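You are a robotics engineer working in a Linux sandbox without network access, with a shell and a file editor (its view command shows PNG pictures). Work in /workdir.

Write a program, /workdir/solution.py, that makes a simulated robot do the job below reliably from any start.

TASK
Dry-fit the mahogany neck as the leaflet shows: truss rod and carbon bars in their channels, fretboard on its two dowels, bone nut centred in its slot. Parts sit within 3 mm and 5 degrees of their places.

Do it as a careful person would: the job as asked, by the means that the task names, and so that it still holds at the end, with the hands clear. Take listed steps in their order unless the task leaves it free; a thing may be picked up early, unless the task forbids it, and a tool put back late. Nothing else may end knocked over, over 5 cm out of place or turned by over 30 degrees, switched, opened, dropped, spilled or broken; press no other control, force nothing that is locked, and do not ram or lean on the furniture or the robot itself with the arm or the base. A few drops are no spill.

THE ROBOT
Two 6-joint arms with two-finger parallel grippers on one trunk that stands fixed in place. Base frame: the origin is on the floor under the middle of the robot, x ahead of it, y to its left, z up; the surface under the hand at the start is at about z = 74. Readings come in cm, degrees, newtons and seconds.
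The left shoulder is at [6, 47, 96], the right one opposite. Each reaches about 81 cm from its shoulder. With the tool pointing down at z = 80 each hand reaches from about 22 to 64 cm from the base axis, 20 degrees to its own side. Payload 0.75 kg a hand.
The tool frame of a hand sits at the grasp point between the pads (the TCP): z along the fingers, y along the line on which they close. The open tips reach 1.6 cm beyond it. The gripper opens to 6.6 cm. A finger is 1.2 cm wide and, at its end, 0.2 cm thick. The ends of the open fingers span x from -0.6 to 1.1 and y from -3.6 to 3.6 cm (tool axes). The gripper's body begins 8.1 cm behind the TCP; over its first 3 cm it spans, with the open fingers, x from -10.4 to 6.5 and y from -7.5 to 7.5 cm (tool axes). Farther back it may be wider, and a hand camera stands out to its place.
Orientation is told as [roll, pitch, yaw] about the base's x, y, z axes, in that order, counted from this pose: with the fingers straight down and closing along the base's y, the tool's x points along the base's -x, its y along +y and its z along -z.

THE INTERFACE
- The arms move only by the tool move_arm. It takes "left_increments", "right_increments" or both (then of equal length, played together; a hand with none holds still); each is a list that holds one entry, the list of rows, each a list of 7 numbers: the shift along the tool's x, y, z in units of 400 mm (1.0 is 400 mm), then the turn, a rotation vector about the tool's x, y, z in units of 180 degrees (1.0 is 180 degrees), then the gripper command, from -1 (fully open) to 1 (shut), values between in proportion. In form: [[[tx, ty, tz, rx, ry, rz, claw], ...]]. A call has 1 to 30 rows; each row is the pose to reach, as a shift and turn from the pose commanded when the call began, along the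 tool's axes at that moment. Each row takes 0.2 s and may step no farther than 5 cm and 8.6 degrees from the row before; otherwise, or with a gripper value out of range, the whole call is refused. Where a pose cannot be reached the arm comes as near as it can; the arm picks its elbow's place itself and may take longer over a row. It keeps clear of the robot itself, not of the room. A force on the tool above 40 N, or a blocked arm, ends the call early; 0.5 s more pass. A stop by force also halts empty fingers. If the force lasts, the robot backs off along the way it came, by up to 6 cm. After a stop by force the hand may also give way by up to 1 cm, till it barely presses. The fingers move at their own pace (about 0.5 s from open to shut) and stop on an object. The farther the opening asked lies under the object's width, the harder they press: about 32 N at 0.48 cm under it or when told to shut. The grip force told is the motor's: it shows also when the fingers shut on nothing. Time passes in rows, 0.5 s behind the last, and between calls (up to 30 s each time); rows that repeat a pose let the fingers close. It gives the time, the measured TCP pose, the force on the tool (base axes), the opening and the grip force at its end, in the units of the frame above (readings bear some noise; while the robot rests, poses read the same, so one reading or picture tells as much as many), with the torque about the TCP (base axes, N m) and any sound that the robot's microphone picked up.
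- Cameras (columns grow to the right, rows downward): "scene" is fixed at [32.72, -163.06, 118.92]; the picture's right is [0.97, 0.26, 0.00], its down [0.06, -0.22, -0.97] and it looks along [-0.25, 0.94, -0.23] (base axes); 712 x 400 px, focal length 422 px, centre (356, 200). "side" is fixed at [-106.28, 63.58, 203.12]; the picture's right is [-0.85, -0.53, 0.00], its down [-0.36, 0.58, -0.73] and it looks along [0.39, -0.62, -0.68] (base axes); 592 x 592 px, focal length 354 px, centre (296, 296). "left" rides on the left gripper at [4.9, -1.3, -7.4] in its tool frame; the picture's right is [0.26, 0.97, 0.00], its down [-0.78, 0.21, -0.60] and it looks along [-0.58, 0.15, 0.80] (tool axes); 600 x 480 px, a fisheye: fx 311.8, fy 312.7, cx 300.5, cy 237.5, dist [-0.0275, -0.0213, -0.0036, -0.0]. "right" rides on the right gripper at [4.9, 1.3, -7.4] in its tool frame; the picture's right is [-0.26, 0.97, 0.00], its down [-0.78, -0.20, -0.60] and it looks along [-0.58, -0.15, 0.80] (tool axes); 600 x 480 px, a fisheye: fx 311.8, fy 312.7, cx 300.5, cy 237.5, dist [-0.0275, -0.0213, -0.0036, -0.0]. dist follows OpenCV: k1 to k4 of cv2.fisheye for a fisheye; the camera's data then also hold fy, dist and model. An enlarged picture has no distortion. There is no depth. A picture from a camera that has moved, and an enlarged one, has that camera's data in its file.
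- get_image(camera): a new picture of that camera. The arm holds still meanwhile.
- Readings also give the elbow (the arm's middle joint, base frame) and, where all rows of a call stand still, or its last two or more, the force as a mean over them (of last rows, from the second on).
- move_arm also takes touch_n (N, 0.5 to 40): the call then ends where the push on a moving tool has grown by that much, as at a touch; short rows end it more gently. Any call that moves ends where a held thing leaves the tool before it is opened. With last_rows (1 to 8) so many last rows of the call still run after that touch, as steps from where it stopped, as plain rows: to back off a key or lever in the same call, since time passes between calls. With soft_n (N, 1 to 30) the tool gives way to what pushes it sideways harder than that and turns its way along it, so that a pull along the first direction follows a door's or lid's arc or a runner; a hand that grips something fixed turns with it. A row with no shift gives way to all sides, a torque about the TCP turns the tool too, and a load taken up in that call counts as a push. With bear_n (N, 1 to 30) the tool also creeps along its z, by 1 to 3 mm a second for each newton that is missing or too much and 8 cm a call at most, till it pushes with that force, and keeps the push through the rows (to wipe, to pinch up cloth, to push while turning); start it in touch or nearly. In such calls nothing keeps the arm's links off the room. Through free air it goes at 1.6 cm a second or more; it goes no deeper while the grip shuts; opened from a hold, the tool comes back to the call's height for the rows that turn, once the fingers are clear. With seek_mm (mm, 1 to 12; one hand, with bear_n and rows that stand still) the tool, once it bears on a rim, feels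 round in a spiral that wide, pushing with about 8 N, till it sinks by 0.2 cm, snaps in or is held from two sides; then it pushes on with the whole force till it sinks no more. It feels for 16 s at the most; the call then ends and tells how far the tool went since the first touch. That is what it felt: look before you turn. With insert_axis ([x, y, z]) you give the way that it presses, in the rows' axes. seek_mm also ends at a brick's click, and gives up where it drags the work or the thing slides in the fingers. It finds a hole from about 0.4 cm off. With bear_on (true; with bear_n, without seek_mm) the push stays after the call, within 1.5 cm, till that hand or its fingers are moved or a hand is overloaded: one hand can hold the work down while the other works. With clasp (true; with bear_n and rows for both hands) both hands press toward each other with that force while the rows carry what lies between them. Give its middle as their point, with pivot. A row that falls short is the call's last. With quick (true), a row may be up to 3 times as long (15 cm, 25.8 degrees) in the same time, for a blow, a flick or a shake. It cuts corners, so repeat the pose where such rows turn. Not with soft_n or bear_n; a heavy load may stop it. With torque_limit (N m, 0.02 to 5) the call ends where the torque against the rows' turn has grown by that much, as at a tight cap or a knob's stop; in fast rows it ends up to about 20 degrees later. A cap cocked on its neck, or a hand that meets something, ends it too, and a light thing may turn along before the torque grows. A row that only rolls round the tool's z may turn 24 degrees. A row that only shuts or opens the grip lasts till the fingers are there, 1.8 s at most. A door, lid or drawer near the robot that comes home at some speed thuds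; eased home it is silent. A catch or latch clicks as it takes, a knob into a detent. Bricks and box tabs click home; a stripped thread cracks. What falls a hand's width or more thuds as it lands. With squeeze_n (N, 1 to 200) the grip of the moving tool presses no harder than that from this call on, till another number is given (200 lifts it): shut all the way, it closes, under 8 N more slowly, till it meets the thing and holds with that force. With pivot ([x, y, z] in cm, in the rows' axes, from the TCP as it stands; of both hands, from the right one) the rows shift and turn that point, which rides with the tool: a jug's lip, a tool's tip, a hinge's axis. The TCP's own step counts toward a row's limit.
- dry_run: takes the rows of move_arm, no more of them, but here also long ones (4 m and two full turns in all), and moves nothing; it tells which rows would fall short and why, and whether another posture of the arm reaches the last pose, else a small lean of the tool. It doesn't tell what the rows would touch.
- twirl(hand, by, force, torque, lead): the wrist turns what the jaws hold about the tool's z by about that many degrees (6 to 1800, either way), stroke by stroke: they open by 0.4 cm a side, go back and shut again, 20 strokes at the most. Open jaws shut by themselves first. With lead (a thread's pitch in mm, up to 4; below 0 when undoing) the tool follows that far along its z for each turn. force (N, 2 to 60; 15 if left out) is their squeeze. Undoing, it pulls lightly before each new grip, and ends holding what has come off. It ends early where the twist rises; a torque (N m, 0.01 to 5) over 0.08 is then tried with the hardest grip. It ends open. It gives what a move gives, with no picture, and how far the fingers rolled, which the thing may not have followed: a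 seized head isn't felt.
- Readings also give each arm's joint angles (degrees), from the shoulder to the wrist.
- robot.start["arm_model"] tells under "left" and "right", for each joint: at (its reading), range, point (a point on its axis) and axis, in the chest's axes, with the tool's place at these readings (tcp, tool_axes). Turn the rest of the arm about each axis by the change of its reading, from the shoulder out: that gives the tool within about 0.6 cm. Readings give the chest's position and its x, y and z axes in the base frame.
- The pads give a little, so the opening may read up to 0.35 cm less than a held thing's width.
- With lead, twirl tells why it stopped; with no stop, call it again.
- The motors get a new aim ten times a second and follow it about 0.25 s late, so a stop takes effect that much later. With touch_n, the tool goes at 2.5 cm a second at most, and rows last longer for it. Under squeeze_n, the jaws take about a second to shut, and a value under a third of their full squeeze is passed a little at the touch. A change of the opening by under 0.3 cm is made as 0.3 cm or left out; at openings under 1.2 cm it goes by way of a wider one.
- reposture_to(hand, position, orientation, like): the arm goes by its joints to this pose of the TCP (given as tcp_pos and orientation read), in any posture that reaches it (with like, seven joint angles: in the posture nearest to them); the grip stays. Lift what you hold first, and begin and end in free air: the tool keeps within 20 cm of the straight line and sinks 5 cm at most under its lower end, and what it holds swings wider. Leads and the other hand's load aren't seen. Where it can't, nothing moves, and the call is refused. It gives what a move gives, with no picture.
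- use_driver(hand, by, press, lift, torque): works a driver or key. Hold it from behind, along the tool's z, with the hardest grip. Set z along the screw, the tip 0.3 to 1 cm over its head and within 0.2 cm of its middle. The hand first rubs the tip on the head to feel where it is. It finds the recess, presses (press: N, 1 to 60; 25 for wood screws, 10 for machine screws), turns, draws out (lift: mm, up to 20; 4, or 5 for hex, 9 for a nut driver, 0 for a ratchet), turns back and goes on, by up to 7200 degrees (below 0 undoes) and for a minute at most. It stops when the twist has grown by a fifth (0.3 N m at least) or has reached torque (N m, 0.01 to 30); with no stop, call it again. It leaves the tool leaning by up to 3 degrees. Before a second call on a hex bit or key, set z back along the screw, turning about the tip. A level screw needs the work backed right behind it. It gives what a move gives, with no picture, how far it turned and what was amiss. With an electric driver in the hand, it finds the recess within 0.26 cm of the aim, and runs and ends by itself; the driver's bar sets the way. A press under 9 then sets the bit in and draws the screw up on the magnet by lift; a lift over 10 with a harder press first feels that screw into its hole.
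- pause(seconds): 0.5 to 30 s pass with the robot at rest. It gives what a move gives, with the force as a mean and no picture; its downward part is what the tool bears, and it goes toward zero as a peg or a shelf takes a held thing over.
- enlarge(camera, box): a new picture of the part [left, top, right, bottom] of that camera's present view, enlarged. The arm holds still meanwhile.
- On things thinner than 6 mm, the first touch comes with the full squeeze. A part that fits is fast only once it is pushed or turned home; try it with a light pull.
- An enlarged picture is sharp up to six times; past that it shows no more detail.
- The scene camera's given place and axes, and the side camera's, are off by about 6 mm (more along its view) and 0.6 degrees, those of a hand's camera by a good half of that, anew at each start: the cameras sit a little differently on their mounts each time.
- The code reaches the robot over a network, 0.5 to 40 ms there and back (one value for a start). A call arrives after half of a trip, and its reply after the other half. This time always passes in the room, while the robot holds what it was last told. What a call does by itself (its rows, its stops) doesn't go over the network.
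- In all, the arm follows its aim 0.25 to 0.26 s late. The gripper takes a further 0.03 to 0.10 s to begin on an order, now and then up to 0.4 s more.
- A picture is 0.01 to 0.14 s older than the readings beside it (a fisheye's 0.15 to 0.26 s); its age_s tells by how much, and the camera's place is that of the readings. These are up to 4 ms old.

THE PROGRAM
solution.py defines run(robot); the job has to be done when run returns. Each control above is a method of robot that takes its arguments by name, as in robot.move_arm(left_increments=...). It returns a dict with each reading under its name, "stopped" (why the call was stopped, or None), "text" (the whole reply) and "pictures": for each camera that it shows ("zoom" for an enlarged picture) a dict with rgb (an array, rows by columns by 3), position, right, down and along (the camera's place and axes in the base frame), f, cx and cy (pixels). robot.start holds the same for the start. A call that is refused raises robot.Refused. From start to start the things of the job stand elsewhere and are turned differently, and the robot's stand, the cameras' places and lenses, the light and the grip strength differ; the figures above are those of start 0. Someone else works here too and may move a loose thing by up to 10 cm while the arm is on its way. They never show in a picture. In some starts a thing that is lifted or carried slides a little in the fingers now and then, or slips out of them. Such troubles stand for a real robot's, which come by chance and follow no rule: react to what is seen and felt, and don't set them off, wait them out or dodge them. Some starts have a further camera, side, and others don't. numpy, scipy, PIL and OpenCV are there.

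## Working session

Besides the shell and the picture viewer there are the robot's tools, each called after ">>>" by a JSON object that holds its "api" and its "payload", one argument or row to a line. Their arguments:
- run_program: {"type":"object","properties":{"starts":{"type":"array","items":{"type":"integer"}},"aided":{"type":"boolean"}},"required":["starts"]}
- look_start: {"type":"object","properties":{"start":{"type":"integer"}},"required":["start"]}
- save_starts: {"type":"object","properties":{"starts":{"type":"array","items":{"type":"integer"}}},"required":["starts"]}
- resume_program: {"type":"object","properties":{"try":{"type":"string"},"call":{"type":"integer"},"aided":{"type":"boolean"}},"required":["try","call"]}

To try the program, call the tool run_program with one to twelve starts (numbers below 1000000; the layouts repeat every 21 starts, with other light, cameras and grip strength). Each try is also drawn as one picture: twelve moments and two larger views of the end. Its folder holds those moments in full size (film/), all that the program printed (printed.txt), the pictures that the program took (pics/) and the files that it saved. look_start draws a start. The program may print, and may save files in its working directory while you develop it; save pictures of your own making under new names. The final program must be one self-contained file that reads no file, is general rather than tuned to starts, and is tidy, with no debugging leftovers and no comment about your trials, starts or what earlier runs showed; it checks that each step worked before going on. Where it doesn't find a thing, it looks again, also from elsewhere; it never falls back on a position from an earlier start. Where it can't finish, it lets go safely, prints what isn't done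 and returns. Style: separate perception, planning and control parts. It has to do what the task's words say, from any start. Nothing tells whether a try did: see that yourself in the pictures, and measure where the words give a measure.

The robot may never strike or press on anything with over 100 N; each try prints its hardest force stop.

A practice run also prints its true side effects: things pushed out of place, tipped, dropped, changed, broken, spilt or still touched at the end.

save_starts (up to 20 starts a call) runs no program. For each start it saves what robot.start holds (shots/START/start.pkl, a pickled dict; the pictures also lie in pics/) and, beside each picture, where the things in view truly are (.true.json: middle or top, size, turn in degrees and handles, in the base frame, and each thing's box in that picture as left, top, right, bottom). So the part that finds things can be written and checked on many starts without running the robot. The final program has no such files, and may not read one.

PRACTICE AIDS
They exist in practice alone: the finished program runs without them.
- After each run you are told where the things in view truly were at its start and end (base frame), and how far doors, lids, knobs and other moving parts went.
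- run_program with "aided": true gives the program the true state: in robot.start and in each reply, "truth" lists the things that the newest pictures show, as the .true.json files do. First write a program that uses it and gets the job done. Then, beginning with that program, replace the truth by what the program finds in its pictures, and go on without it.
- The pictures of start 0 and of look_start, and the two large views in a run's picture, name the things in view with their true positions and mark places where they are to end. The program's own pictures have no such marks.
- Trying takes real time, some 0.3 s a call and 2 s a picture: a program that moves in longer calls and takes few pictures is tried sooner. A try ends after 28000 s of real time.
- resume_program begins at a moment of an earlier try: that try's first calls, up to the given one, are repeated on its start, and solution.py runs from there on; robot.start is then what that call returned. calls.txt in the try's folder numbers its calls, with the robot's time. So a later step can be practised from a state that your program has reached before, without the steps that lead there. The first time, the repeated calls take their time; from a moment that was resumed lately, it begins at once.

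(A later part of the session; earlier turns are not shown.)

```bash
cd /workdir && sed -n 98,142p src/30_perception.py
```

```text
    """Looks for the picture's edge within reach (cm) to either side of each visible sample."""
    local = visible_edges(view, shape, place)
    if len(local) == 0:
        return Matches(*np.zeros((3, 0, 3)), np.zeros(0), *np.zeros((2, 0), bool))
    edges = placed(local, place)
    points, sight = edges["point"], edges["point"] - view.eye
    across = unit(np.cross(sight, edges["tangent"]))
    across *= np.where(dot(across, edges["inward"]) < 0, -1, 1)[:, None]
    pixels = view.pixels(points)
    pixel = norm(sight) / view.focal
    slope = (view.pixels(points + pixel[:, None] * across) - pixels)
    span = np.clip(reach / pixel, 2.5, 60)
    step = max(0.6, span.max() / 30)
    offsets = step * np.arange(-int(span.max() / step) - 5, int(span.max() / step) + 6)
    profile = view.colours(pixels[:, None] + offsets[:, None] * slope[:, None], max(0.6, step))
    change = gaussian_filter1d(log_colour(profile), 1.7, axis=1, order=1) * 5
    strength = np.where(edges["contrast"].any(axis=1)[:, None], dot(change, edges["contrast"][:, None]),
                        0.6 * norm(change))
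    peaks = (strength >= np.roll(strength, 1, 1)) & (strength > np.roll(strength, -1, 1)) & (strength > 0.07)
    peaks &= abs(offsets) <= span[:, None]
    crosswise = abs(local["tangent"] @ shape.axis) < 0.7
    if shape.tint is not None:
        peaks[crosswise] &= maximum_filter1d(log_colour(profile[crosswise]) @ shape.tint, 7, axis=1, origin=-3) > TINT
    merit = peaks * np.sqrt(abs(strength)) * np.exp(-(offsets / span[:, None]) ** 2)
    rows, best = np.arange(len(points))[:, None], merit.argmax(axis=1).clip(5, len(offsets) - 6)[:, None]
    window = best + np.arange(-4, 5)
    rise = gaussian_filter1d(profile, 1.0, axis=1, order=1)
    weight = np.maximum(dot(rise[rows, window], rise[rows, best]), 0) ** 2 + 1e-9
    offset = dot(weight, offsets[window]) / weight.sum(axis=1)
    normals = unit(np.cross(sight + (offset * pixel)[:, None] * across, edges["tangent"]))
    normals *= np.sign(dot(normals, across))[:, None]
    return Matches(local["point"], np.tile(view.eye, (len(points), 1)), normals, pixel, peaks.any(axis=1), crosswise)


@dataclass
class Fit:
    """A pose, what the pictures tell about it (for twists about the pivot), and how well they bear it out."""
    place: np.ndarray
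    information: np.ndarray
    support: float = 0.0
    count: int = 0
    cross_support: float = 0.0
    cross_count: int = 0

    @property
```

```bash
cd /workdir && cat src/50_planning.py
```

```text
# ======================================================================================================
# Planning: postures, clearances, routes, viewpoints and grasps
# ======================================================================================================
FINGER_POINTS = np.vstack([FINGER[0].wires(0.3), FINGER[1].wires(1.2)])
PALM_POINTS = np.vstack([solid.wires(2.0) for solid in (*PALM, LENS_HOUSING)])


def strain(q):
    """How awkward postures are: about 0 if easy, infinite if out of range or near a singularity."""
    q = q / DEG
    margins = np.stack([100 - abs(q[..., 0]), 68.2 - q[..., 1], q[..., 1] + 40, q[..., 2] - 24, 155 - q[..., 2],
                        120 - abs(q[..., 3]), q[..., 4] - 16, 118 - q[..., 4], 165 - abs(q[..., 5])], axis=-1)
    return np.where(margins.min(axis=-1) > 0, np.exp(-np.maximum(margins, 0) / 6).sum(axis=-1), np.inf)


def gripper_solids(tool, opening):
    return [solid.at(tool) for solid in (*finger_solids(opening), *PALM, LENS_HOUSING)]


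def finger_points(opening):
    return np.vstack([carry(place, FINGER_POINTS) for place in finger_places(opening)])


def arm_balls(linkage, q):
    """Balls that enclose an arm: centres in the base frame, and radii."""
    tool, joints, _ = linkage.chain(q)
    links = [joints[..., a, :] * (1 - t) + joints[..., a + 1, :] * t for a in (1, 2) for t in (0.25, 0.5, 0.75, 1)]
    hand = carry(tool, [(0, 0, -15), (0, 4.5, -9.5), (0, -4.5, -9.5), (-7.5, 0, -12), (4, 0, -9), (0, 0, -3)])
    return np.concatenate([np.stack(links, axis=-2), hand], axis=-2), np.r_[[4.5] * 8, 5, 4.5, 4.5, 4, 3.5, 5.5]


def arm_gap(hand, q, other, other_q):
    (mine, radii), (theirs, _) = arm_balls(hand.linkage, q), arm_balls(other.linkage, other_q)
    return (norm(mine[..., None, :] - theirs) - radii[:, None] - radii).min(axis=(-1, -2))


def home_posture(hand):
    return hand.linkage.inverse(pose((26, 0.85 * hand.linkage.shoulder[1], 100), turn(np.pi, Y)))


def joint_steps(start, end):
    count = int(np.ceil(np.max(abs(end - start) / (np.array([3, 3, 4, 6, 6, 7]) * DEG)))) + 1
    return np.linspace(start, end, count + 1)[1:]


def plan_route(hand, goal, solids, other):
    """Joint readings that lead up, across and down to a tool pose, as low as is safe; None if there are none."""
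    start, joints = hand.tool, hand.calibration.joints
    body = np.vstack([finger_points(hand.opening)[::3], PALM_POINTS])
    if hand.held:
        wires = carry(hand.held.hold, hand.held.shape.wires[::3])
        body = np.vstack([body, wires, wires - hand.held.overhang * start[2, :3]])
    slight = norm(twist_between(start, goal, origin(start))[3:]) < 50 * DEG
    for height in (0, 5.5, 7, 9, 12, 16):
        top, over = (shifted(end, Z * max(0, height - carry(end, body)[:, 2].min())) for end in (start, goal))
        if slight:
            across = joints(between(top, over, 3, 6 * DEG))
        else:
            across = joint_steps(joints(top), joints(over))
        if not np.isfinite(strain(across)).all():
            across = joint_steps(joints(top), joints(over))
        if clearance(carry(hand.calibration.tool(across), body), [BENCH, *solids]) < 1.8:
            continue
        path = np.vstack([joints(between(start, top, 1.2, DEG)), across, joints(between(over, goal, 1.2, DEG))])
        gaps = arm_gap(hand, path, other, other.q)
        if np.isfinite(strain(path[len(path) // 2:])).all() and gaps.min() > min(3.0, gaps[0] - 0.5):
            return path
    return None


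def sight_information(camera, shape, place, screens):
    """What a sharp picture of this camera would tell about a shape's pose, leaving aside its apparent size."""
    eye, edges = origin(camera), placed(shape.edges[shape.edges["spacing"] > 0.03 * min(shape.size.max(), 20)], place)
    facing = dot(edges["faces"], (edges["point"] - eye)[:, None]) < 0
    edges = edges[(facing[:, 0] != facing[:, 1]) & (unit(edges["point"] - eye) @ camera[:3, 2] > 0.75)]
    for solid in screens:
        edges = edges[~solid.hides(eye, edges["point"], -0.05)]
    sight = edges["point"] - eye
    across = np.cross(unit(sight), edges["tangent"])
    slopes = np.column_stack([across, np.cross(edges["point"] - origin(place), across), np.sign(dot(across, edges["inward"]))])
    slopes /= np.hypot(0.08, 0.004 * norm(sight))[:, None]
    full = slopes.T @ slopes
    return full[:6, :6] - np.outer(full[6, :6], full[6, :6]) / (full[6, 6] + shape.fuzz ** -2)


def viewpoints(hand, spot, solids, other, other_postures):
    """Safe tool poses that show a spot clear of the fingers: (eye, tool pose, effort) for each eye."""
    sights = np.array([turn(around * DEG, Z) @ turn(-up * DEG, Y) @ X
                       for up in (28, 40, 54, 70, 84) for around in range(0, 360, 24 if up < 60 else 60)])
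    eyes = np.vstack([spot + distance * sights for distance in (20, 27, 36, 47)])
    ahead = unit(spot - eyes)
    level = unit(np.cross(ahead, Z))
    upright = np.stack([np.cross(level, ahead), level, ahead], axis=-1)
    rotations = upright[:, None] @ turn(np.arange(8) * np.pi / 4, Z) @ turn(14 * DEG, Y)
    tools = pose(eyes[:, None] - rotations @ origin(hand.mount), rotations)
    q = hand.calibration.joints(tools, rounds=0)
    effort = 2 * strain(q) + 0.15 * norm(q - hand.q) + 0.3 * abs(q[..., 3])
    landmarks = carry(inverse(tools), [(0, y, NECK_TOP) for y in (-31, -26, -18, -8, 2, 10, 15, 22, 29)])
    shown = unit(landmarks - origin(hand.mount)) @ hand.mount[:3, 2] > 0.72
    for finger in finger_solids(FULL_OPENING):
        shown &= ~finger.hides(origin(hand.mount), landmarks, 0.2)
    effort += 0.25 * (~shown).sum(axis=-1)
    for other_q in other_postures:
        effort[arm_gap(hand, q, other, other_q) < 6] = np.inf
    body, found = np.vstack([finger_points(FULL_OPENING)[::12], PALM_POINTS[::3]]), []
    for eye, choices, efforts in zip(eyes, tools, effort):
        tool = choices[efforts.argmin()]
        points = carry(tool, body)
        if efforts.min() < 5 and points[:, 2].min() > 9 and clearance(points, solids) > 2.9:
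            found.append((eye, tool, efforts.min()))
    return found


def best_viewpoints(observer, worker, shape, place, marks, slack, solids):
    """Two rankings of tool poses, whose best together best make up for what the worker's camera cannot tell.

    The observer turns to the first of the marks, and all of them are to be found within their slack.
    """
    marks = carry(place, marks)
    screens = [solid for solid in solids if solid.distance(marks).min() < 10] + gripper_solids(worker.tool, worker.opening)
    known = 0.5 * sight_information(worker.tool @ worker.mount, shape, place, screens) + np.diag(spread(0.3, 4) ** -2)
    options = viewpoints(observer, marks[0], solids, worker, [worker.q])
    if not options:
        return []
    eyes, tools, efforts = map(np.array, zip(*options))
    gains = np.array([sight_information(tool @ observer.mount, shape, place, screens) for tool in tools])
    slopes = point_slopes(marks - origin(place)) / np.ravel(slack)[:, None]
    errors = np.einsum("ij,abji->ab", slopes.T @ slopes, np.linalg.inv(known + gains + gains[:, None]))
    efforts += norm(eyes - marks[0]) / 15
    costs = 4 * np.log(errors) + efforts + efforts[:, None] + 1.5 * dot(*np.broadcast_arrays(
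        unit(eyes - marks[0]), unit(eyes - marks[0])[:, None])) ** 2
    pair = sorted(np.unravel_index(costs.argmin(), costs.shape), key=lambda i: -norm(origin(tools[i] - observer.tool)))
    return [tools[np.argsort(costs[partner])[:5]] for partner in pair]


def open_width(width):
    return min(FULL_OPENING, width + 1.0)


def roomy_width(tool, width, solids):
    """An opening that keeps the fingers as far from a part as from what is around it."""
    wider = (min(FULL_OPENING, width + 2 * gap) for gap in (1.4, 1.1, 0.8))
    return next((opening for opening in wider if clearance(carry(tool, finger_points(opening)), solids) > (opening - width) / 3),
                open_width(width))


def way_out(tool):
    """The steepest way up along which the pads keep their distance from what lies between them."""
    return unit(Z - tool[2, 1] * tool[:3, 1])


def finger_room(tool, width, solids):
    """The fingers' least distance from the solids between gripping and letting go."""
    return clearance(carry(tool, np.vstack([finger_points(width), finger_points(open_width(width))])), [BENCH, *solids])


def crowding(tool, width, solids, least):
    """A cost for gripping or letting go at a pose; infinite if the hand has no room there."""
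    room, above = finger_room(tool, width, solids), shifted(tool, 2.4 * way_out(tool))
    if room < least or finger_room(above, width, solids) < 0.7 or clearance(carry(tool, PALM_POINTS), [BENCH, *solids]) < 1:
        return np.inf
    return 0.1 / (max(room, 0) + 0.1)


@dataclass
class Transfer:
    """A way to bring a part elsewhere: the hand, the grasp, and the part's equivalent poses that go with it."""
    cost: float = np.inf
    hand: object = None
    grasp: np.ndarray = None
    start: np.ndarray = None
    goal: np.ndarray = None


def plan_transfer(hands, kind, start, goal, solids, seat, limit=25.0):
    """The cheapest grasp that both takes a part from its start and sinks it far enough into its goal."""
    best, raised = Transfer(limit), max(seat - (0.1 if kind.long else 0.18), 0.05) * Z
    grasps = kind.grasps if seat else np.concatenate([kind.grasps, *kind.rough_grasps])
    for hand in hands:
        ends = []
        for place, lift in ((start, 0 * Z), (goal, raised)):
            places = place @ kind.symmetries
            tools = shifted(places @ grasps["tool"][:, None], lift)
            costs = np.full(tools.shape[:2], np.inf)
            steep = tools[..., 2, 2] < -0.52
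            costs[steep] = strain(hand.calibration.joints(tools[steep], rounds=1)) + (1 + tools[steep][:, 2, 2])
            ends.append((places, tools, costs))
        bounds = grasps["cost"] + ends[0][2].min(axis=1) + ends[1][2].min(axis=1)
        for index in np.argsort(bounds)[:250]:
            if bounds[index] >= best.cost:
                break
            grasp, chosen = grasps[index], []
            total = grasp["cost"]
            for (places, tools, costs), least in zip(ends, (0.06, 0.02)):
                cheapest = np.inf, None
                for variant in np.argsort(costs[index]):
                    if total + costs[index, variant] < best.cost and costs[index, variant] < cheapest[0]:
                        cost = costs[index, variant] + crowding(tools[index, variant], grasp["width"], solids, least)
                        cheapest = min(cheapest, (cost, places[variant]), key=lambda entry: entry[0])
                total += cheapest[0]
                chosen.append(cheapest[1])
            if total < best.cost:
                best = Transfer(total, hand, grasp, *chosen)
    return best if best.hand else Transfer()


def release_height(tool, width, solids, most):
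    """How far above its pose at the goal the tool has to stop, so that the fingers touch nothing."""
    heights = np.arange(0, most + 0.3, 0.03)
    return next((height for height in heights if finger_room(shifted(tool, height * Z), width, solids) > 0.03), np.inf)


def fingertip_poses(spots, headings):
    """Tool poses with the tips' lower corner at one of the spots, and the pads closing along x turned by a heading."""
    leans = np.array([turn(heading * DEG, Z) @ POINTING_DOWN @ turn(pitch * DEG, Y)
                      for heading in headings for pitch in signed(15, 22, 30, 40, 48, 54)])
    corners = TIP - np.outer(np.sign(np.round(leans[:, 2, 0], 3)), X) * np.ptp(TIP_X) / 2
    return np.concatenate([pose(spot - dot(leans, corners[:, None]), leans) for spot in spots])


def plan_touch(hands, tools, opening, solids, room=-1.0, onward=0 * Z):
    """The hand and the one of the tool poses that suit each other best, with room to go onward by a shift."""
    costs = np.array([strain(hand.calibration.joints(tools, rounds=1)) for hand in hands]) + 8 * (1 + tools[:, 2, 2])
    for hand, index in zip(*np.unravel_index(np.argsort(costs, axis=None)[:np.isfinite(costs).sum()], costs.shape)):
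        ends = shifted(tools[index], np.outer((0, 1), onward))
        fingers, palms = carry(ends, finger_points(opening)), carry(ends, PALM_POINTS).reshape(-1, 3)
        if min(clearance(fingers[0], solids), clearance(fingers[1], NECK.solids)) > room:
            if clearance(palms, [BENCH, *solids]) > 1:
                return hands[hand], tools[index]
    raise OutOfReach("no hand can reach there")


def free_travel(tool, opening, way, solids):
    """How far the fingers can go along a way before they meet one of the solids."""
    fingers = carry(tool, finger_points(opening))
    return next((step for step in np.arange(0, 2, 0.05) if clearance(fingers + step * way, solids) < 0), 0.0)


class Swing:
    """Turns about the far cross bar of the fretboard's rest, which take the near one toward a shoulder."""
    OPENING = 3.0

    def __init__(self, rest, shoulder):
        self.way, self.along = (axis * np.sign(axis @ (shoulder - origin(rest))) for axis in rest[:3, :2].T)
        self.pivot, self.end = (origin(rest) + side * BOARD_SPAN * self.along for side in (-1, 1))

    def __call__(self, place, distance):
        return twisted(place, np.r_[0 * Z, np.cross(self.along, self.way) * distance / (2 * BOARD_SPAN)], self.pivot)

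    def room(self, points, most, solids):
        """How far the near cross bar can go before one of the points comes close to a solid."""
        clear = (clearance(carry(self(pose(), distance), points), solids) > 0.2 for distance in np.arange(0.1, most, 0.1))
        return 0.1 * len(list(itertools.takewhile(bool, clear)))

    def plan_pull(self, hands, solids, distance):
        """The hand, and its pose before the end of the near cross bar, for a pull by a distance."""
        heading = np.arctan2(self.along[1], self.along[0]) / DEG
        tools = fingertip_poses([self.end + (BOARD_REST.size[0] / 2 + 0.8) * self.way + 0.45 * Z], (heading, heading + 180))
        return plan_touch(hands, tools, self.OPENING, solids, 0.15, (distance - 0.6) * self.way)

    def longest_pull(self, hands, solids, most):
        """How far a hand has room to pull."""
        for distance in np.arange(most, 0.5, -0.3):
            with suppress(OutOfReach):
                self.plan_pull(hands, solids, distance)
                return distance
        return 0.0


def fetching_cost(hands, kind, start, solids):
    """How hard it is to bring a part to its goal, at once or by way of a relay."""
    goal = kind.goals[0]
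    direct = plan_transfer(hands, kind, start, goal, solids, kind.seat, kind.ease).cost
    return min(direct, plan_transfer(hands, kind, start, shifted(goal, 6 * Z), solids, 0).cost + 1)


def resting_places(part, rod_rest, solids, attitude=UPRIGHT):
    """Free places near the robot where a part can be put down, the likeliest first."""
    shape, places = part.shape, []
    height = -(shape.corners @ attitude[2]).min()
    if not part.kind.long:
        spots = sorted(itertools.product(range(-20, -7, 3), range(-28, 29, 4)), key=lambda spot: abs(spot[1] - 12))
        places = [pose((*spot, height), turn(yaw * DEG, Z) @ attitude) for spot in spots for yaw in (90, 45, 135, 0)]
    elif rod_rest is not None:
        rotation = UPRIGHT if rod_rest[1, 1] > 0 else HALF_TURN
        places = [rod_rest @ pose((x, y, ROD_REST.size[2] + height), rotation) for y in signed(4) for x in signed(2.5, 1.3)]
    points, least = np.vstack([shape.wires * (share, 1, 1) for share in (0.2, 0.6, 1)]), 0.1 if part.kind.long else 2.5
    free = (place for place in places if clearance(carry(shifted(place, 0.15 * Z), points), solids) > least)
    return list(itertools.islice(free, 40))


def flush_hold(hold, shape):
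    """A part's pose in the tool frame once the pads have tipped it flush with them."""
    normal, foot = hold[:3, abs(hold[1, :3]).argmax()], point(hold, -Z * shape.size[2] / 2)
    return twisted(hold, np.r_[0 * Z, np.cross(normal, Y) * np.sign(normal[1])], foot)


def canted(hand, place, foot):
    """A pose for the held part, rolled about its foot no more than the arm needs."""
    part = hand.held
    cants = np.array(part.kind.cants) * DEG
    places = twisted(place, np.outer(cants, np.r_[0 * Z, place[:3, 1]]), foot)
    return places[(strain(hand.calibration.joints(places @ inverse(part.hold))) + (cants / 0.14) ** 2).argmin()]


def entry_pose(hand, goal, marks, onward):
    """Where the held part is offered to its goal."""
    kind, lead = hand.held.kind, point(goal, marks[0])
    shift, lean = kind.seat * Z - kind.backoff * onward, np.cross(Z, unit(lead - point(goal, marks[1]))) * kind.lean * DEG
    return canted(hand, twisted(goal, np.r_[shift, lean], lead), lead + shift)


def easiest_pose(hand, place, solids):
    """Of the held part's equivalent poses at a place, the one that suits the hand best; None if none does."""
    part = hand.held
    places = place @ part.kind.symmetries
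    tools = places @ inverse(part.hold)
    costs = strain(hand.calibration.joints(tools)) + [crowding(tool, part.width, solids, -0.3) for tool in tools]
    return places[costs.argmin()] if np.isfinite(costs.min()) else None


def wiggle(across, depth, radius=0.3):
    """Shifts that rock a part down in a way that dies out: to and fro across a groove, or else in circles."""
    shares = np.arange(1, 25) / 24
    sway = (turn(6 * np.pi * shares, Z) @ X) * (across if any(across) else 1)
    return radius * sway * np.minimum(1, np.minimum(6 * shares, 3 * (1 - shares)))[:, None] - np.outer(shares, depth * Z)


def feeling(across, attempt):
    """Where to offer a long part beside its seat, and the shifts that then take it in: down, with a wiggle or with a rub."""
    down = np.outer(np.arange(1, 5) * 0.1, -Z)
    if not any(across):
        return 0 * Z, np.vstack([down[:3], down[2] + wiggle(across, 0.35, 0.3 + 0.06 * (attempt % 3))])
    if attempt % 3 == 0:
        return 0 * Z, np.outer(np.arange(1, 8) * 0.1, -Z)
    across, shares = np.array(across, float), np.arange(1, 13) / 12
    over = down[-1] + np.outer(shares, 0.8 * across - 0.3 * Z)
    return -0.15 * across, np.vstack([down, over, over[-1] - np.outer(shares[2::3], 0.55 * across + 0.1 * Z)])


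def scatter(across, attempt):
    """Where to offer a small part beside its seat: at first right on it, then a little off in ever new directions."""
    return 0.07 * min(1, attempt / 2) * (turn(2.4 * attempt, Z) @ Y) * (across if any(across) else 1)
```

```bash
cd /workdir && cat src/60_control.py
```

```text
# ======================================================================================================
# Control: moves a hand in spite of its soft, sticky joints, and takes its pictures
# ======================================================================================================
class Hand:
    """One arm with its gripper and camera. Each joint has some play from friction, a sag, and a stiffness in N cm."""
    PLAY = np.array([0.22, 0.75, 0.4, 0.2, 0.12, 0.25]) * DEG
    SAG = np.array([0, -0.55, 0.2, 0, -0.2, 0]) * DEG
    STIFFNESS = np.array([10, 28, 23, 3, 11, 2]) * 1000.0

    def __init__(self, robot, side):
        start = robot.start
        self.robot, self.side = robot, side
        self.linkage = Linkage(start["arm_model"][side], np.array(start["chest position"]))
        self.calibration = Calibration(self.linkage, np.eye(4))
        self.read(start)
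        self.command = self.linkage.forward(self.q)
        self.claw = -1.0
        self.bias, self.adrift, self.stopped = self.SAG, False, False
        self.held, self.busy, self.partner = None, False, None
        self.told_mount = inverse(self.command) @ View(start["pictures"][side]).reported
        self.mount = self.told_mount

    def read(self, reply):
        """Takes the joint angles from a reply, refined by its finer reading of the pose."""
        side = self.side
        self.angles = list(reply[f"{side}_joint angles"])
        q = np.array(self.angles)[JOINTS] * DEG * self.linkage.signs
        turned = Rotation.from_euler("xyz", reply[f"{side}_orientation"], degrees=True).as_matrix()
        told, tool = pose(reply[f"{side}_tcp_pos"], turned @ np.diag([-1.0, 1, -1])), self.linkage.forward(q)
        weights = 1 / spread(0.008, 0.04)
        slopes = np.vstack([self.linkage.jacobian(q) * weights[:, None], np.eye(6) * weights[-1]])
        misses = np.r_[twist_between(tool, told, origin(tool)) * weights, np.zeros(6)]
        self.q = q + np.linalg.lstsq(slopes, misses, rcond=None)[0]
        self.opening, self.squeeze = reply[f"{side}_grip_width"], reply[f"{side}_grasp_force"]

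    @property
    def tool(self):
        return self.calibration.tool(self.q)

    def send(self, commands, claws=None, **limit):
        """Plays commanded poses (base frame), with rows put in where a step would be too long.

        A stop is a setback, unless a limit on the force is given.
        """
        rows, last = [], self.command
        for command, claw in zip(commands, [self.claw] * len(commands) if claws is None else claws):
            rows += [(step, claw) for step in between(last, command, 4.5, 8 * DEG)]
            last = command
        for first in range(0, len(rows), 30):
            poses, grips = zip(*rows[first:first + 30])
            steps = inverse(self.command) @ np.array(poses)
            table = np.column_stack([origin(steps) / 40, rotvec(steps[:, :3, :3]) / np.pi, grips])
            reply = self.robot.move_arm(**{f"{self.side}_increments": [table.tolist()]}, **limit)
            self.command, self.claw = poses[-1], grips[-1]
            self.read(reply)
            self.partner.read(reply)
            halt = reply["stopped"] or next((key for key in reply if "out of reach" in key), None)
            if halt:
                self.note("halt", self, reply)
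                self.command, self.adrift, self.stopped = self.linkage.forward(self.q), True, True
                if limit:
                    return
                raise Trouble(f"the {self.side} arm stopped: {halt}")

    def follow(self, path, free=True):
        """Moves through joint readings, leading each joint by its sag and its friction."""
        commands, last, heading = [], self.q, np.zeros(6)
        for q in path:
            heading = np.clip(heading + (q - last) / (0.15 * DEG), -1, 1)
            commands.append(q + self.bias + heading * self.PLAY)
            last = q
        self.send(self.linkage.forward(np.array(commands)))
        if free and self.adrift:
            self.command, self.adrift = self.linkage.forward(commands[-1] + self.q - path[-1]), False
        elif free:
            self.bias = self.bias + np.clip(path[-1] - self.q, -DEG, DEG) * 0.7

    def start_afresh(self, q):
        """Goes to a posture close by, with the fingers down, by an absolute order: a stop leaves the commanded pose in doubt."""
        command = self.linkage.forward(q)
        with suppress(self.robot.Refused):
            self.read(self.robot.reposture_to(hand=self.side, position=origin(command).tolist(), orientation=[0, 0, 0],
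                                              like=self.angles))
            self.command, self.bias, self.adrift, self.stopped = command, self.SAG, False, False

    def glide(self, goal, step=1.5, pivot=None, free=True):
        """Moves the tool in a straight line."""
        self.follow(self.calibration.joints(between(self.tool, goal, step, 4 * DEG, pivot)), free)

    def rise(self, height, up=Z):
        """Draws the tool back in a straight line, slowly at first, as far as the arm can follow."""
        steps = np.minimum(np.cumsum(np.minimum(0.15 * 2.0 ** np.arange(16), 1.5)), height)
        path = self.calibration.joints(shifted(self.tool, np.outer(np.unique(steps), up)))
        self.follow(path, free=False)

    def nudge(self, shifts, **limit):
        """Plays plain shifts from the present command; unlike turns, they leave the wrist's joints at rest."""
        self.send(shifted(self.command, np.array(shifts) @ self.calibration.mounting()[:3, :3]), **limit)

    def slide(self, shift):
        """Nudges the tool on till it has truly moved by a small shift."""
        goal, way = origin(self.tool) + shift, unit(shift)
        for _ in range(5 + int(norm(shift) / 0.2)):
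            rest = (goal - origin(self.tool)) @ way
            if rest < 0.06:
                return
            self.nudge(np.outer((0.5, 1), min(rest, 0.25) * way))

    def push(self, depth, force):
        """Goes straight down, by no more than the depth, till it pushes with the force."""
        self.nudge(np.outer(np.linspace(0, depth, 26)[1:], -Z), touch_n=force)

    def sink(self, spot, depth, across, sway, most, gate=0.0):
        """Wiggles a spot of the tool down from free air by a depth, and returns how far it got.

        While it sticks, the push grows up to the most, but only once it has sunk past the gate. Soft joints would turn
        a plain shift into a slanting push, so each one is led by as much as it gives under a straight one.
        """
        axes, linkage = self.calibration.mounting()[:3, :3], self.linkage
        lever = (spot - origin(self.tool)) @ axes
        give = linkage.jacobian(self.q).T @ np.r_[-Z, np.cross(lever, -Z)] / self.STIFFNESS
        local, aim, force = point(inverse(self.tool), spot), self.command, 0.0
        self.nudge(np.outer(np.arange(1, 6) * 0.1, -Z))
        sunk = spot[2] - point(self.tool, local)[2]
        while sunk < depth - 0.1 and force <= (most if sunk > gate else 3):
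            loaded = linkage.forward(linkage.inverse(shifted(aim, -sunk * Z)) + force * give)
            self.send(shifted(loaded, wiggle(across, min(0.3, depth - sunk + 0.05), sway) @ axes), touch_n=40)
            before, sunk = sunk, spot[2] - point(self.tool, local)[2]
            self.note("sank", force, point(self.tool, local) - spot)
            force += (sunk < before + 0.06 or sunk <= gate) * (3 + 0.3 * force)
        self.send([shifted(aim, -sunk * Z)] * 2)
        return sunk

    def settle(self, marks, targets, slack, up=Z, tries=36, first=1):
        """Lands again and again in the same way, correcting its aim ever less, till points of the tool meet their targets."""
        back = self.calibration.mounting()[:3, :3].T
        aside = back.T @ np.cross(Z, unit(origin(self.command) - self.linkage.shoulder))
        path = np.array([rise * up - off * aside for rise, off in
                         ((1.2, 0.1), (2.4, 0.6), (2.4, 0.6), (1.6, 0.3), (0.8, 0), (0.4, 0), (0.2, 0), (0, 0))])
        last = np.zeros(6)
        for attempt in range(tries):
            tool = self.tool
            misses = (targets - carry(tool, marks)) / slack
            self.note("land", attempt, misses * slack)
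            if attempt >= first and abs(misses).max() < 1 + 0.07 * attempt:
                return
            slopes = point_slopes(carry(tool, marks) - origin(tool)) / np.ravel(slack)[:, None]
            damping = np.diag(spread(1.0, 0.25) ** -2)
            twist = np.linalg.solve(slopes.T @ slopes + damping, slopes.T @ misses.ravel())
            far = abs(misses * slack).max() > 0.7 and (slopes @ twist) @ (slopes @ last) > 0
            twist = last = twist * (1 if attempt < 2 or far else max(0.3, 1 / attempt))
            aim = twisted(self.command, (twist.reshape(2, 3) @ back.T).ravel(), origin(self.command))
            self.send(shifted(aim, path @ back.T))
        raise Trouble(f"the {self.side} hand does not come to its place")

    def note(self, *what):
        pass

    def rest(self):
        self.send([self.command] * 2)

    def grip(self, opening):
        claw = float(np.clip(1 - 2 * opening / FULL_OPENING, -1, 1))
        if claw != self.claw:
            self.send([self.command] * 4, [claw] * 4)

    def picture(self, box=None):
        """A view, placed by the calibration; with a box, an enlarged one."""
        reply = self.robot.enlarge(camera=self.side, box=box) if box else self.robot.get_image(camera=self.side)
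        view = View(reply["pictures"]["zoom" if box else self.side])
        view.q = self.q = self.linkage.inverse(view.reported @ inverse(self.told_mount))
        view.fingers = [solid.at(inverse(self.mount)) for solid in finger_solids(self.opening)]
        view.place = self.calibration.tool(view.q) @ self.mount
        return view

    def zoom(self, wide, spot, radius):
        """Enlarges the part of the wide view that shows so many cm around a spot."""
        half = float(np.clip(radius * wide.focal / norm(spot - wide.eye), 50, 150))
        centre = np.clip(wide.pixels(spot), half, (wide.width - half, wide.height - half))
        return self.picture([*map(float, centre - half), *map(float, centre + half)])
```

```bash
cd /workdir && cat src/70_workshop.py
```

```text
# ======================================================================================================
# The workshop: both hands, what is known of the bench, and how that knowledge is got
# ======================================================================================================
class Workshop:
    """The two hands and what is known of the things on the bench."""
    SURVEY = (((0, 24), (0, 0)), ((-17, 27), (-11, 6)), ((-16, 8), (-12, -4)), ((-13, 18), (10, 0)),
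              ((-10, -4), (0, -3)), ((9, 4), (-2, -4)), ((10, 26), (0, 8)), ((10, 16), (-14, 0)))

    def __init__(self, robot):
        self.hands = [Hand(robot, "right"), Hand(robot, "left")]
        self.hands[0].partner, self.hands[1].partner = self.hands[::-1]
        self.parts = [Part(kind) for kind in KINDS for _ in kind.goals]
        self.leaflet = leaflet_solid(np.array([(15, -35, 0), (15, 35, 0)]))
        self.stands = {}
        self.surveys = 0

    def solids(self, *without):
        """All known bodies on the bench, but for the given parts, stands or the neck."""
        things = [(shape, place) for shape, place in ((NECK, pose()), *self.stands.items()) if shape not in without]
        things += [(part.shape, part.place) for part in self.parts if part.place is not None and part not in without]
        deck = DECK.at(self.hands[0].calibration.mounting())
        return [self.leaflet, deck, *HARDWARE_TRAY, *(solid for shape, place in things for solid in shape.solids_at(place))]

    def screens(self, kind, part=None):
        """All that may hide a part. A long one that lies flush in its channel still shows its upper edges."""
        return self.solids(NECK, part) + [solid.grown(-0.13 * kind.long) for solid in NECK.solids]

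    def park(self, hand):
        """Takes an empty hand up and back to its own side."""
        home, route = home_posture(hand), None
        if hand.calibration.tools and norm(hand.q - home) > 5 * DEG:
            hand.rise(max(0.1, 9 - origin(hand.tool)[2]))
            route = plan_route(hand, hand.calibration.tool(home), self.solids(), hand.partner)
        hand.follow(joint_steps(hand.q, home) if route is None else route)
        if hand.stopped:
            hand.start_afresh(home)
        hand.grip(FULL_OPENING)

    def go(self, hand, *goals):
        """Moves a hand to the first of the tool poses that it can get to; if need be, free hands make way first."""
        for idle in (None, *(free for free in (hand.partner, hand) if not free.busy)):
            if idle:
                self.park(idle)
            routes = (plan_route(hand, goal, self.solids(hand.held), hand.partner) for goal in goals)
            route = next((route for route in routes if route is not None), None)
            if route is not None:
                return hand.follow(route)
        self.note("noway", hand, goals)
        raise Trouble(f"there is no way for the {hand.side} hand")

    def look(self, hand, spots=()):
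        """Takes a wide picture and enlargements of (spot, radius), and finds the hand's true pose from the neck.

        The last fit leaves out the jig's cross edges, since the neck has some play along it.
        """
        other = hand.partner
        arm = gripper_solids(other.tool, other.opening)
        wide = hand.picture()
        wide.screens = arm
        views = [wide] + [hand.zoom(wide, np.array(spot, float), radius) for spot, radius in spots
                          if wide.shows(spot + np.array([0 * Z, X, -X, Y, -Y]) * radius / 3, 25).sum() > 1]
        for view in views:
            view.screens = [solid.grown(0.06) for solid in self.solids(NECK)] + arm
            view.fingers += [finger.at(inverse(view.place) @ other.tool) for finger in finger_solids(other.opening)]
        tool, doubt = hand.calibration.tool(wide.q), hand.calibration.doubt(wide.q)
        error = np.sqrt(np.trace(doubt[:3, :3]) + np.trace(doubt[3:, 3:]) * wide.eye[2] ** 2)
        fit = fit_shape(views, NECK, pose(), 4 * doubt, narrowing(0.3), origin(tool))
        if error > 0.45 or fit.quality < 0.6:
            guess = search_neck(wide, pose(), 2 + min(2 * error, 4), np.arange(-4, 4.1, 1), (-3, 0, 3), 0.15)
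            second = fit_shape(views, NECK, guess, 4 * doubt + np.diag(spread(0.5, 1) ** 2), narrowing(0.5), origin(tool))
            fit = max(fit, second, key=lambda fit: fit.quality)
        self.note("look", hand, views, fit, error)
        correction = pose()
        if fit.quality > 0.55 and fit.count > 120:
            fit = fit_shape(views, BARE_NECK, fit.place, spread(0.15, 0.3), narrowing(0.15), origin(tool))
            correction, doubt = inverse(fit.place), np.linalg.inv(fit.information / 12 + np.linalg.inv(doubt))
            hand.calibration.learn(wide.q, correction @ tool, np.linalg.inv(fit.information + np.diag(spread(3, 6) ** -2)))
        for view in views:
            view.place, view.doubt, view.screens = correction @ view.place, repivoted(doubt, -origin(tool)), arm
        return views

    def note(self, *what):
        pass

    def calibrate_camera(self, hand):
        """Finds the camera's true place on the hand from the fingertips in its picture."""
        wide = hand.picture()
        tips = [hand.zoom(wide, point(hand.tool, (0.3, y, 1.0)), 1.7) for y in (-3.3, 3.3)]
        for view in tips:
            view.place, view.fingers = pose(), []
        shape = Shape([], fingertip_edges(hand.opening), fuzz=0.001)
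        for shift in sorted(itertools.product(signed(1), signed(1), signed(0.7, 1.4, 2.1)), key=norm):
            guess = shifted(inverse(hand.told_mount), np.multiply(shift, (0.45, 0.45, 1)))
            fit = fit_shape(tips, shape, guess, spread((0.4, 0.4, 0.8), 0.4), narrowing(0.6), 0 * Z)
            if fit.support > 0.85:
                hand.mount = inverse(fit.place)
                self.note("mount", twist_between(hand.told_mount, hand.mount, origin(hand.mount)), shift, fit.support)
                return True
        return False

    def sight_neck(self, hand, guesses, shift, closely):
        """Starts the hand's calibration afresh from a search for the neck; returns the fit."""
        wide, fits = hand.picture(), []
        fitted = [solid.grown(0.1) for part in self.parts if part.goal is not None for solid in part.shape.solids_at(part.goal)]
        shape = Shape(NECK.solids + fitted, NECK.edges, fuzz=NECK.fuzz)
        for guess in guesses:
            guess = search_neck(wide, guess, shift, np.arange(-15, 15.1, 1.5), (-3, 0, 3), 0.3)
            guess = search_neck(wide, guess, 3, np.arange(-2, 2.1, 0.5), (-2, -1, 0, 1, 2), 0.15)
            fits.append(fit_shape([wide], shape, guess, spread(1.5, 3), narrowing(0.6), wide.eye))
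            if fits[-1].quality > 0.75:
                break
        fit = max(fits, key=lambda fit: fit.support + fit.quality)
        if closely:
            spots = [point(fit.place, (0, y, NECK_TOP)) for y in ((13, 26) if self.end_of(hand) > 0 else (-29, -22))]
            views = [wide] + [hand.zoom(wide, spot, 7) for spot in spots]
            fit = fit_shape(views, shape, fit.place, spread(1.5, 3), narrowing(0.6), wide.eye)
        self.note("first", hand, [wide], fit)
        if fit.support > 0.55 and fit.count > 100:
            neck = inverse(hand.calibration.mounting()) @ fit.place
            seen = inverse(fit.place) @ hand.calibration.tool(wide.q)
            level = pose((*origin(neck)[:2], 74), turn(np.arctan2(neck[1, 0], neck[0, 0]), Z))
            hand.calibration = Calibration(hand.linkage, inverse(level))
            hand.calibration.learn(wide.q, seen, np.diag(spread(0.2, 0.4) ** 2))
        return fit

    def find_neck(self, hand):
        """Ties the hand's camera to its fingertips, and the arm to the neck."""
        side = np.sign(hand.linkage.shoulder[1])
        for x, y, lean in ((40, 16, 14), (44, 24, 20), (36, 8, 6), (40, 32, 12), (46, 12, 22), (30, 20, 0)):
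            hand.calibration = Calibration(hand.linkage, pose())
            tool = pose((x, side * y - 8, 98), turn(np.pi - lean * DEG, Y))
            hand.follow(joint_steps(hand.q, hand.linkage.inverse(tool)))
            hand.rest()
            if not self.calibrate_camera(hand):
                continue
            self.sight_neck(hand, [pose((53, -10, 74), turn(heading, Z)) for heading in (0, np.pi)], 24, False)
            if not hand.calibration.tools:
                continue
            self.view_from(hand, self.landmark(hand), 28 * Z)
            fit = self.sight_neck(hand, [pose()], 12, True)
            if fit.quality > 0.65 and fit.cross_count > 25:
                return
        hand.calibration = Calibration(hand.linkage, pose())
        raise Trouble("the neck was not found")

    def knows_neck(self, hand):
        """Tells whether the neck is where the hand's calibration has it."""
        if not hand.calibration.tools:
            return False
        spot = self.landmark(hand)
        self.view_from(hand, spot, 28 * Z)
        wide = hand.picture()
        wide.screens = [solid.grown(0.06) for solid in self.solids(NECK)]
        fits = (fit_shape([wide], shape, pose(), spread(0.4, 0.6), narrowing(0.5), wide.eye) for shape in (NECK, NECK_SURROUND))
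        return any(fit.quality > 0.6 and norm(point(fit.place, spot) - spot) < 0.4 for fit in fits)

    def landmark(self, hand):
        return np.array([-2, 21 * self.end_of(hand) - 3, NECK_TOP])

    def end_of(self, hand):
        """+1 for the hand at the neck's head, -1 for the one at its heel."""
        return np.sign(hand.linkage.shoulder[1] * hand.calibration.base[1, 1])

    def nearer_hand(self, spot):
        return min(self.hands, key=lambda hand: norm(point(hand.calibration.mounting(), hand.linkage.shoulder) - spot))

    def view_from(self, hand, spot, offset):
        """Brings the hand's camera near to a place beside a spot, and turns it to the spot."""
        other = hand.partner
        options = viewpoints(hand, spot, self.solids(), other, [other.q])
        options.sort(key=lambda option: option[2] + norm(option[0] - spot - offset) / 3)
        hand.grip(FULL_OPENING)
        self.go(hand, *(tool for _, tool, _ in options[:5]))
        hand.rest()

    def survey(self):
        """Pictures of the whole bench, each place from several sides, and from other sides at each call."""
        views, swing = [], turn(self.surveys * 100 * DEG, Z)
        self.surveys += 1
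        for hand in self.hands:
            self.park(hand.partner)
            if not self.knows_neck(hand):
                self.find_neck(hand)
            mirror = (1, self.end_of(hand), 1)
            for place, offset in self.SURVEY:
                spot = np.array([*place, 0.0]) * mirror
                self.view_from(hand, spot, swing @ (*offset, 27) * mirror)
                views += self.look(hand, [(spot + 6 * Y, 11), (spot - 6 * Y, 11)])
        return views

    def take_stock(self):
        """Finds the stands and every part that is not seated."""
        views = self.survey()
        loose = [part for part in self.parts if part.goal is None]
        for view in views:
            view.screens = NECK.solids[:3]
        chart = Chart(views)
        self.leaflet = chart.leaflet() or self.leaflet
        chart.erase(self.leaflet)
        for shape, yaws in ((BLOCK, np.arange(0, 90, 3)), (ROD_REST, np.arange(-90, 90, 2))):
            for score, place in chart.search(shape, yaws, [0], 4, [])[:1]:
                lift = place[2, 3] + shape.corners[:, 2].min()
                if score > 0.55 and lift < 0.35:
                    place = shifted(place, -lift * Z)
                    self.stands[shape] = fit_shape(near_views(views, shape, place), shape, place,
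                                                   spread((0.5, 0.5, 0.01), (0.01, 0.01, 3)), narrowing(0.6)).place
        for part in (part for part in loose if part.place is not None):
            part.earlier, part.place = part.place, None
        for kind in (BOARD_KIND, ROD_KIND, BAR_KIND, NUT_KIND, DOWEL_KIND):
            if kind is NUT_KIND:
                sticks = [carry(part.place, np.outer((-0.5, 0.5), part.shape.size * Y)) for part in self.parts
                          if part.kind in (ROD_KIND, BAR_KIND) and part.place is not None]
                for view in views:
                    view.screens = NECK.solids[:3]
                chart = Chart(views, sticks)
                chart.erase(self.leaflet)
            for part in (part for part in loose if part.kind is kind):
                part.place = self.identify(kind, chart, views, part.earlier)
                self.note("found", part)
                if kind is BOARD_KIND and BOARD_REST not in self.stands and part.place is not None:
                    self.stands[BOARD_REST] = pose(origin(part.place) * (1, 1, 0), levelled(part.place))

    def identify(self, kind, chart, views, earlier):
        """The pose of one more part of a kind, or None. A long one does not come to lie the other way round."""
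        for view in views:
            view.screens = self.screens(kind)
        for goal in kind.goals if kind is BAR_KIND else ():
            if clearance(origin(goal), self.solids(NECK)) > 0.1 and lies_flush(views, goal, 0.6):
                return goal
        solids = self.solids() + [underpinned(part.shape.solids_at(part.place)[0]) for part in self.parts
                                  if kind is DOWEL_KIND and part.kind is BOARD_KIND and part.place is not None]
        yaws = kind.yaws
        if earlier is not None and kind in (ROD_KIND, BOARD_KIND):
            yaws = yaws[turn(yaws * DEG, Z) @ Y @ earlier[:3, 1] > 0]
        found = chart.search(kind.shape, yaws, kind.tilts, 20 if kind.long else 40, solids)
        guesses = [place for score, place in found[:4 if kind.long else 10] if score > 0.15]
        guesses += [place @ pose(slide * Y) for place in guesses[:kind.long] for slide in (-1.2, -0.6, 0.6, 1.2)]
        guesses += [rolled_board(place, roll) for place in guesses[:kind is BOARD_KIND] for roll in (-30, -15, 15, 30)]
        if earlier is not None:
            guesses += [earlier, *(goal for goal in kind.goals if norm(origin(goal) - origin(earlier)) < 2.5)]
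        candidates = []
        for guess in guesses:
            near = near_views(views, kind.shape, guess)
            fit = fit_shape(near, kind.shape, guess, kind.doubt, narrowing(0.4))
            if kind is BOARD_KIND:
                slanting = fit_shape(near, BOARD, fit.place, spread(0.3, (4, 8, 1)), narrowing(0.4))
                fit = slanting if slanting.quality > fit.quality + 0.04 else fit
            others = self.solids(NECK)
            if clearance(origin(fit.place), others) > 0.1 and clearance(carry(fit.place, kind.shape.wires), others) > -0.38:
                candidates.append((fit.quality * min(1, fit.count / 30) + chart.score(kind.shape, fit.place), fit))
        for merit, fit in sorted(candidates, key=lambda entry: -entry[0])[:3]:
            self.note("candidate", kind, merit, fit)
            if not kind.long and merit > 0.5:
                fit = self.inspect(kind, fit.place)
            if fit.quality > 0.6 and merit > (0.9 if kind.long else 0.5):
                return fit.place
        return None

    def inspect(self, kind, place):
        """Fits a small part to close pictures from two sides."""
        hand = self.nearer_hand(origin(place))
        self.park(hand.partner)
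        views = []
        for offset in ((-14, 0, 20), (0, 16 * self.end_of(hand), 19)):
            self.view_from(hand, origin(place), np.array(offset))
            views += self.look(hand, [(origin(place), 4)])
        for view in views:
            view.screens = self.solids()
        fit = fit_shape(views, kind.shape, place, 2 * kind.doubt, narrowing(0.7))
        self.note("inspect", hand, views, fit, kind)
        return fit if fit.count > 30 else Fit(place, fit.information)

    def side_views(self, part, place):
        """Low views across both ends of a long part."""
        views = []
        for hand in self.hands:
            hand.busy = False
        for spot in carry(place, np.outer((-0.35, 0.35), part.shape.size * Y)):
            hand = self.nearer_hand(spot)
            way = (point(hand.calibration.mounting(), hand.linkage.shoulder) - spot) * X
            self.view_from(hand, spot, 18 * unit(way) + 12 * Z)
            views += self.look(hand, [(spot, 5)])
        for view in views:
            view.screens = view.screens + self.screens(part.kind, part)
        self.note("side", views, place)
        return views

    def pictures_of(self, worker, part, marks, slack, to_grip):
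        """Fresh views of a part, the other hand's from two sides and the worker's own.

        For a part that is to be gripped, they are placed by the worker's hand rather than by the neck.
        """
        kind, observer, looks = part.kind, worker.partner, []
        spots = [(spot, 3.5) for spot in carry(part.place, marks[:2 if kind.long else 1])]
        observer.grip(FULL_OPENING)
        for tools in best_viewpoints(observer, worker, kind.shape, part.place, marks, slack, self.solids(part)):
            with suppress(Trouble):
                self.go(observer, *tools)
                observer.rest()
                looks += [(worker.q, view) for view in self.look(observer, spots)]
        views = self.look(worker, spots + [(point(worker.tool, TIP), 3.5)] * kind.long)
        for then, view in looks:
            if worker.held is part:
                view.place = worker.tool @ inverse(worker.calibration.tool(then)) @ view.place
            view.doubt = view.doubt + to_grip * views[0].doubt
        for view in views if to_grip else ():
            view.place, view.doubt = worker.calibration.tool(view.q) @ worker.mount, np.zeros((6, 6))
        views += [view for _, view in looks]
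        for view in views:
            view.screens = view.screens + self.screens(kind, part)
        return views

    def measure(self, worker, part, marks, slack, doubt, pivot, others=(), to_grip=False):
        """Fits a part to fresh pictures: where it is thought to be, at the other poses, and where it may have slid to."""
        kind, held = part.kind, worker.held is part
        views = self.pictures_of(worker, part, marks, slack, to_grip)
        if held:
            part.place = worker.tool @ part.hold
        fit = max((fit_shape(views, kind.shape, place, doubt, narrowing(0.5), pivot) for place in (part.place, *others)),
                  key=lambda fit: fit.merit * fit.quality)
        needed = fit.merit + 0.25 * abs(fit.merit) + 5
        for twist in kind.slips if held and fit.quality < 0.7 else ():
            slid = fit_shape(views, kind.shape, worker.tool @ twisted(part.hold, twist, TIP), doubt, narrowing(0.5), pivot)
            if slid.merit > max(needed, fit.merit):
                fit = slid
            if fit.quality > 0.85:
                break
        self.note("measure", worker, views, fit, part)
        if fit.quality < 0.5 or fit.count < 15:
            raise Trouble(f"the {kind.name} is not where it should be")
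        part.place = fit.place
        if held:
            part.hold = inverse(worker.tool) @ part.place
```

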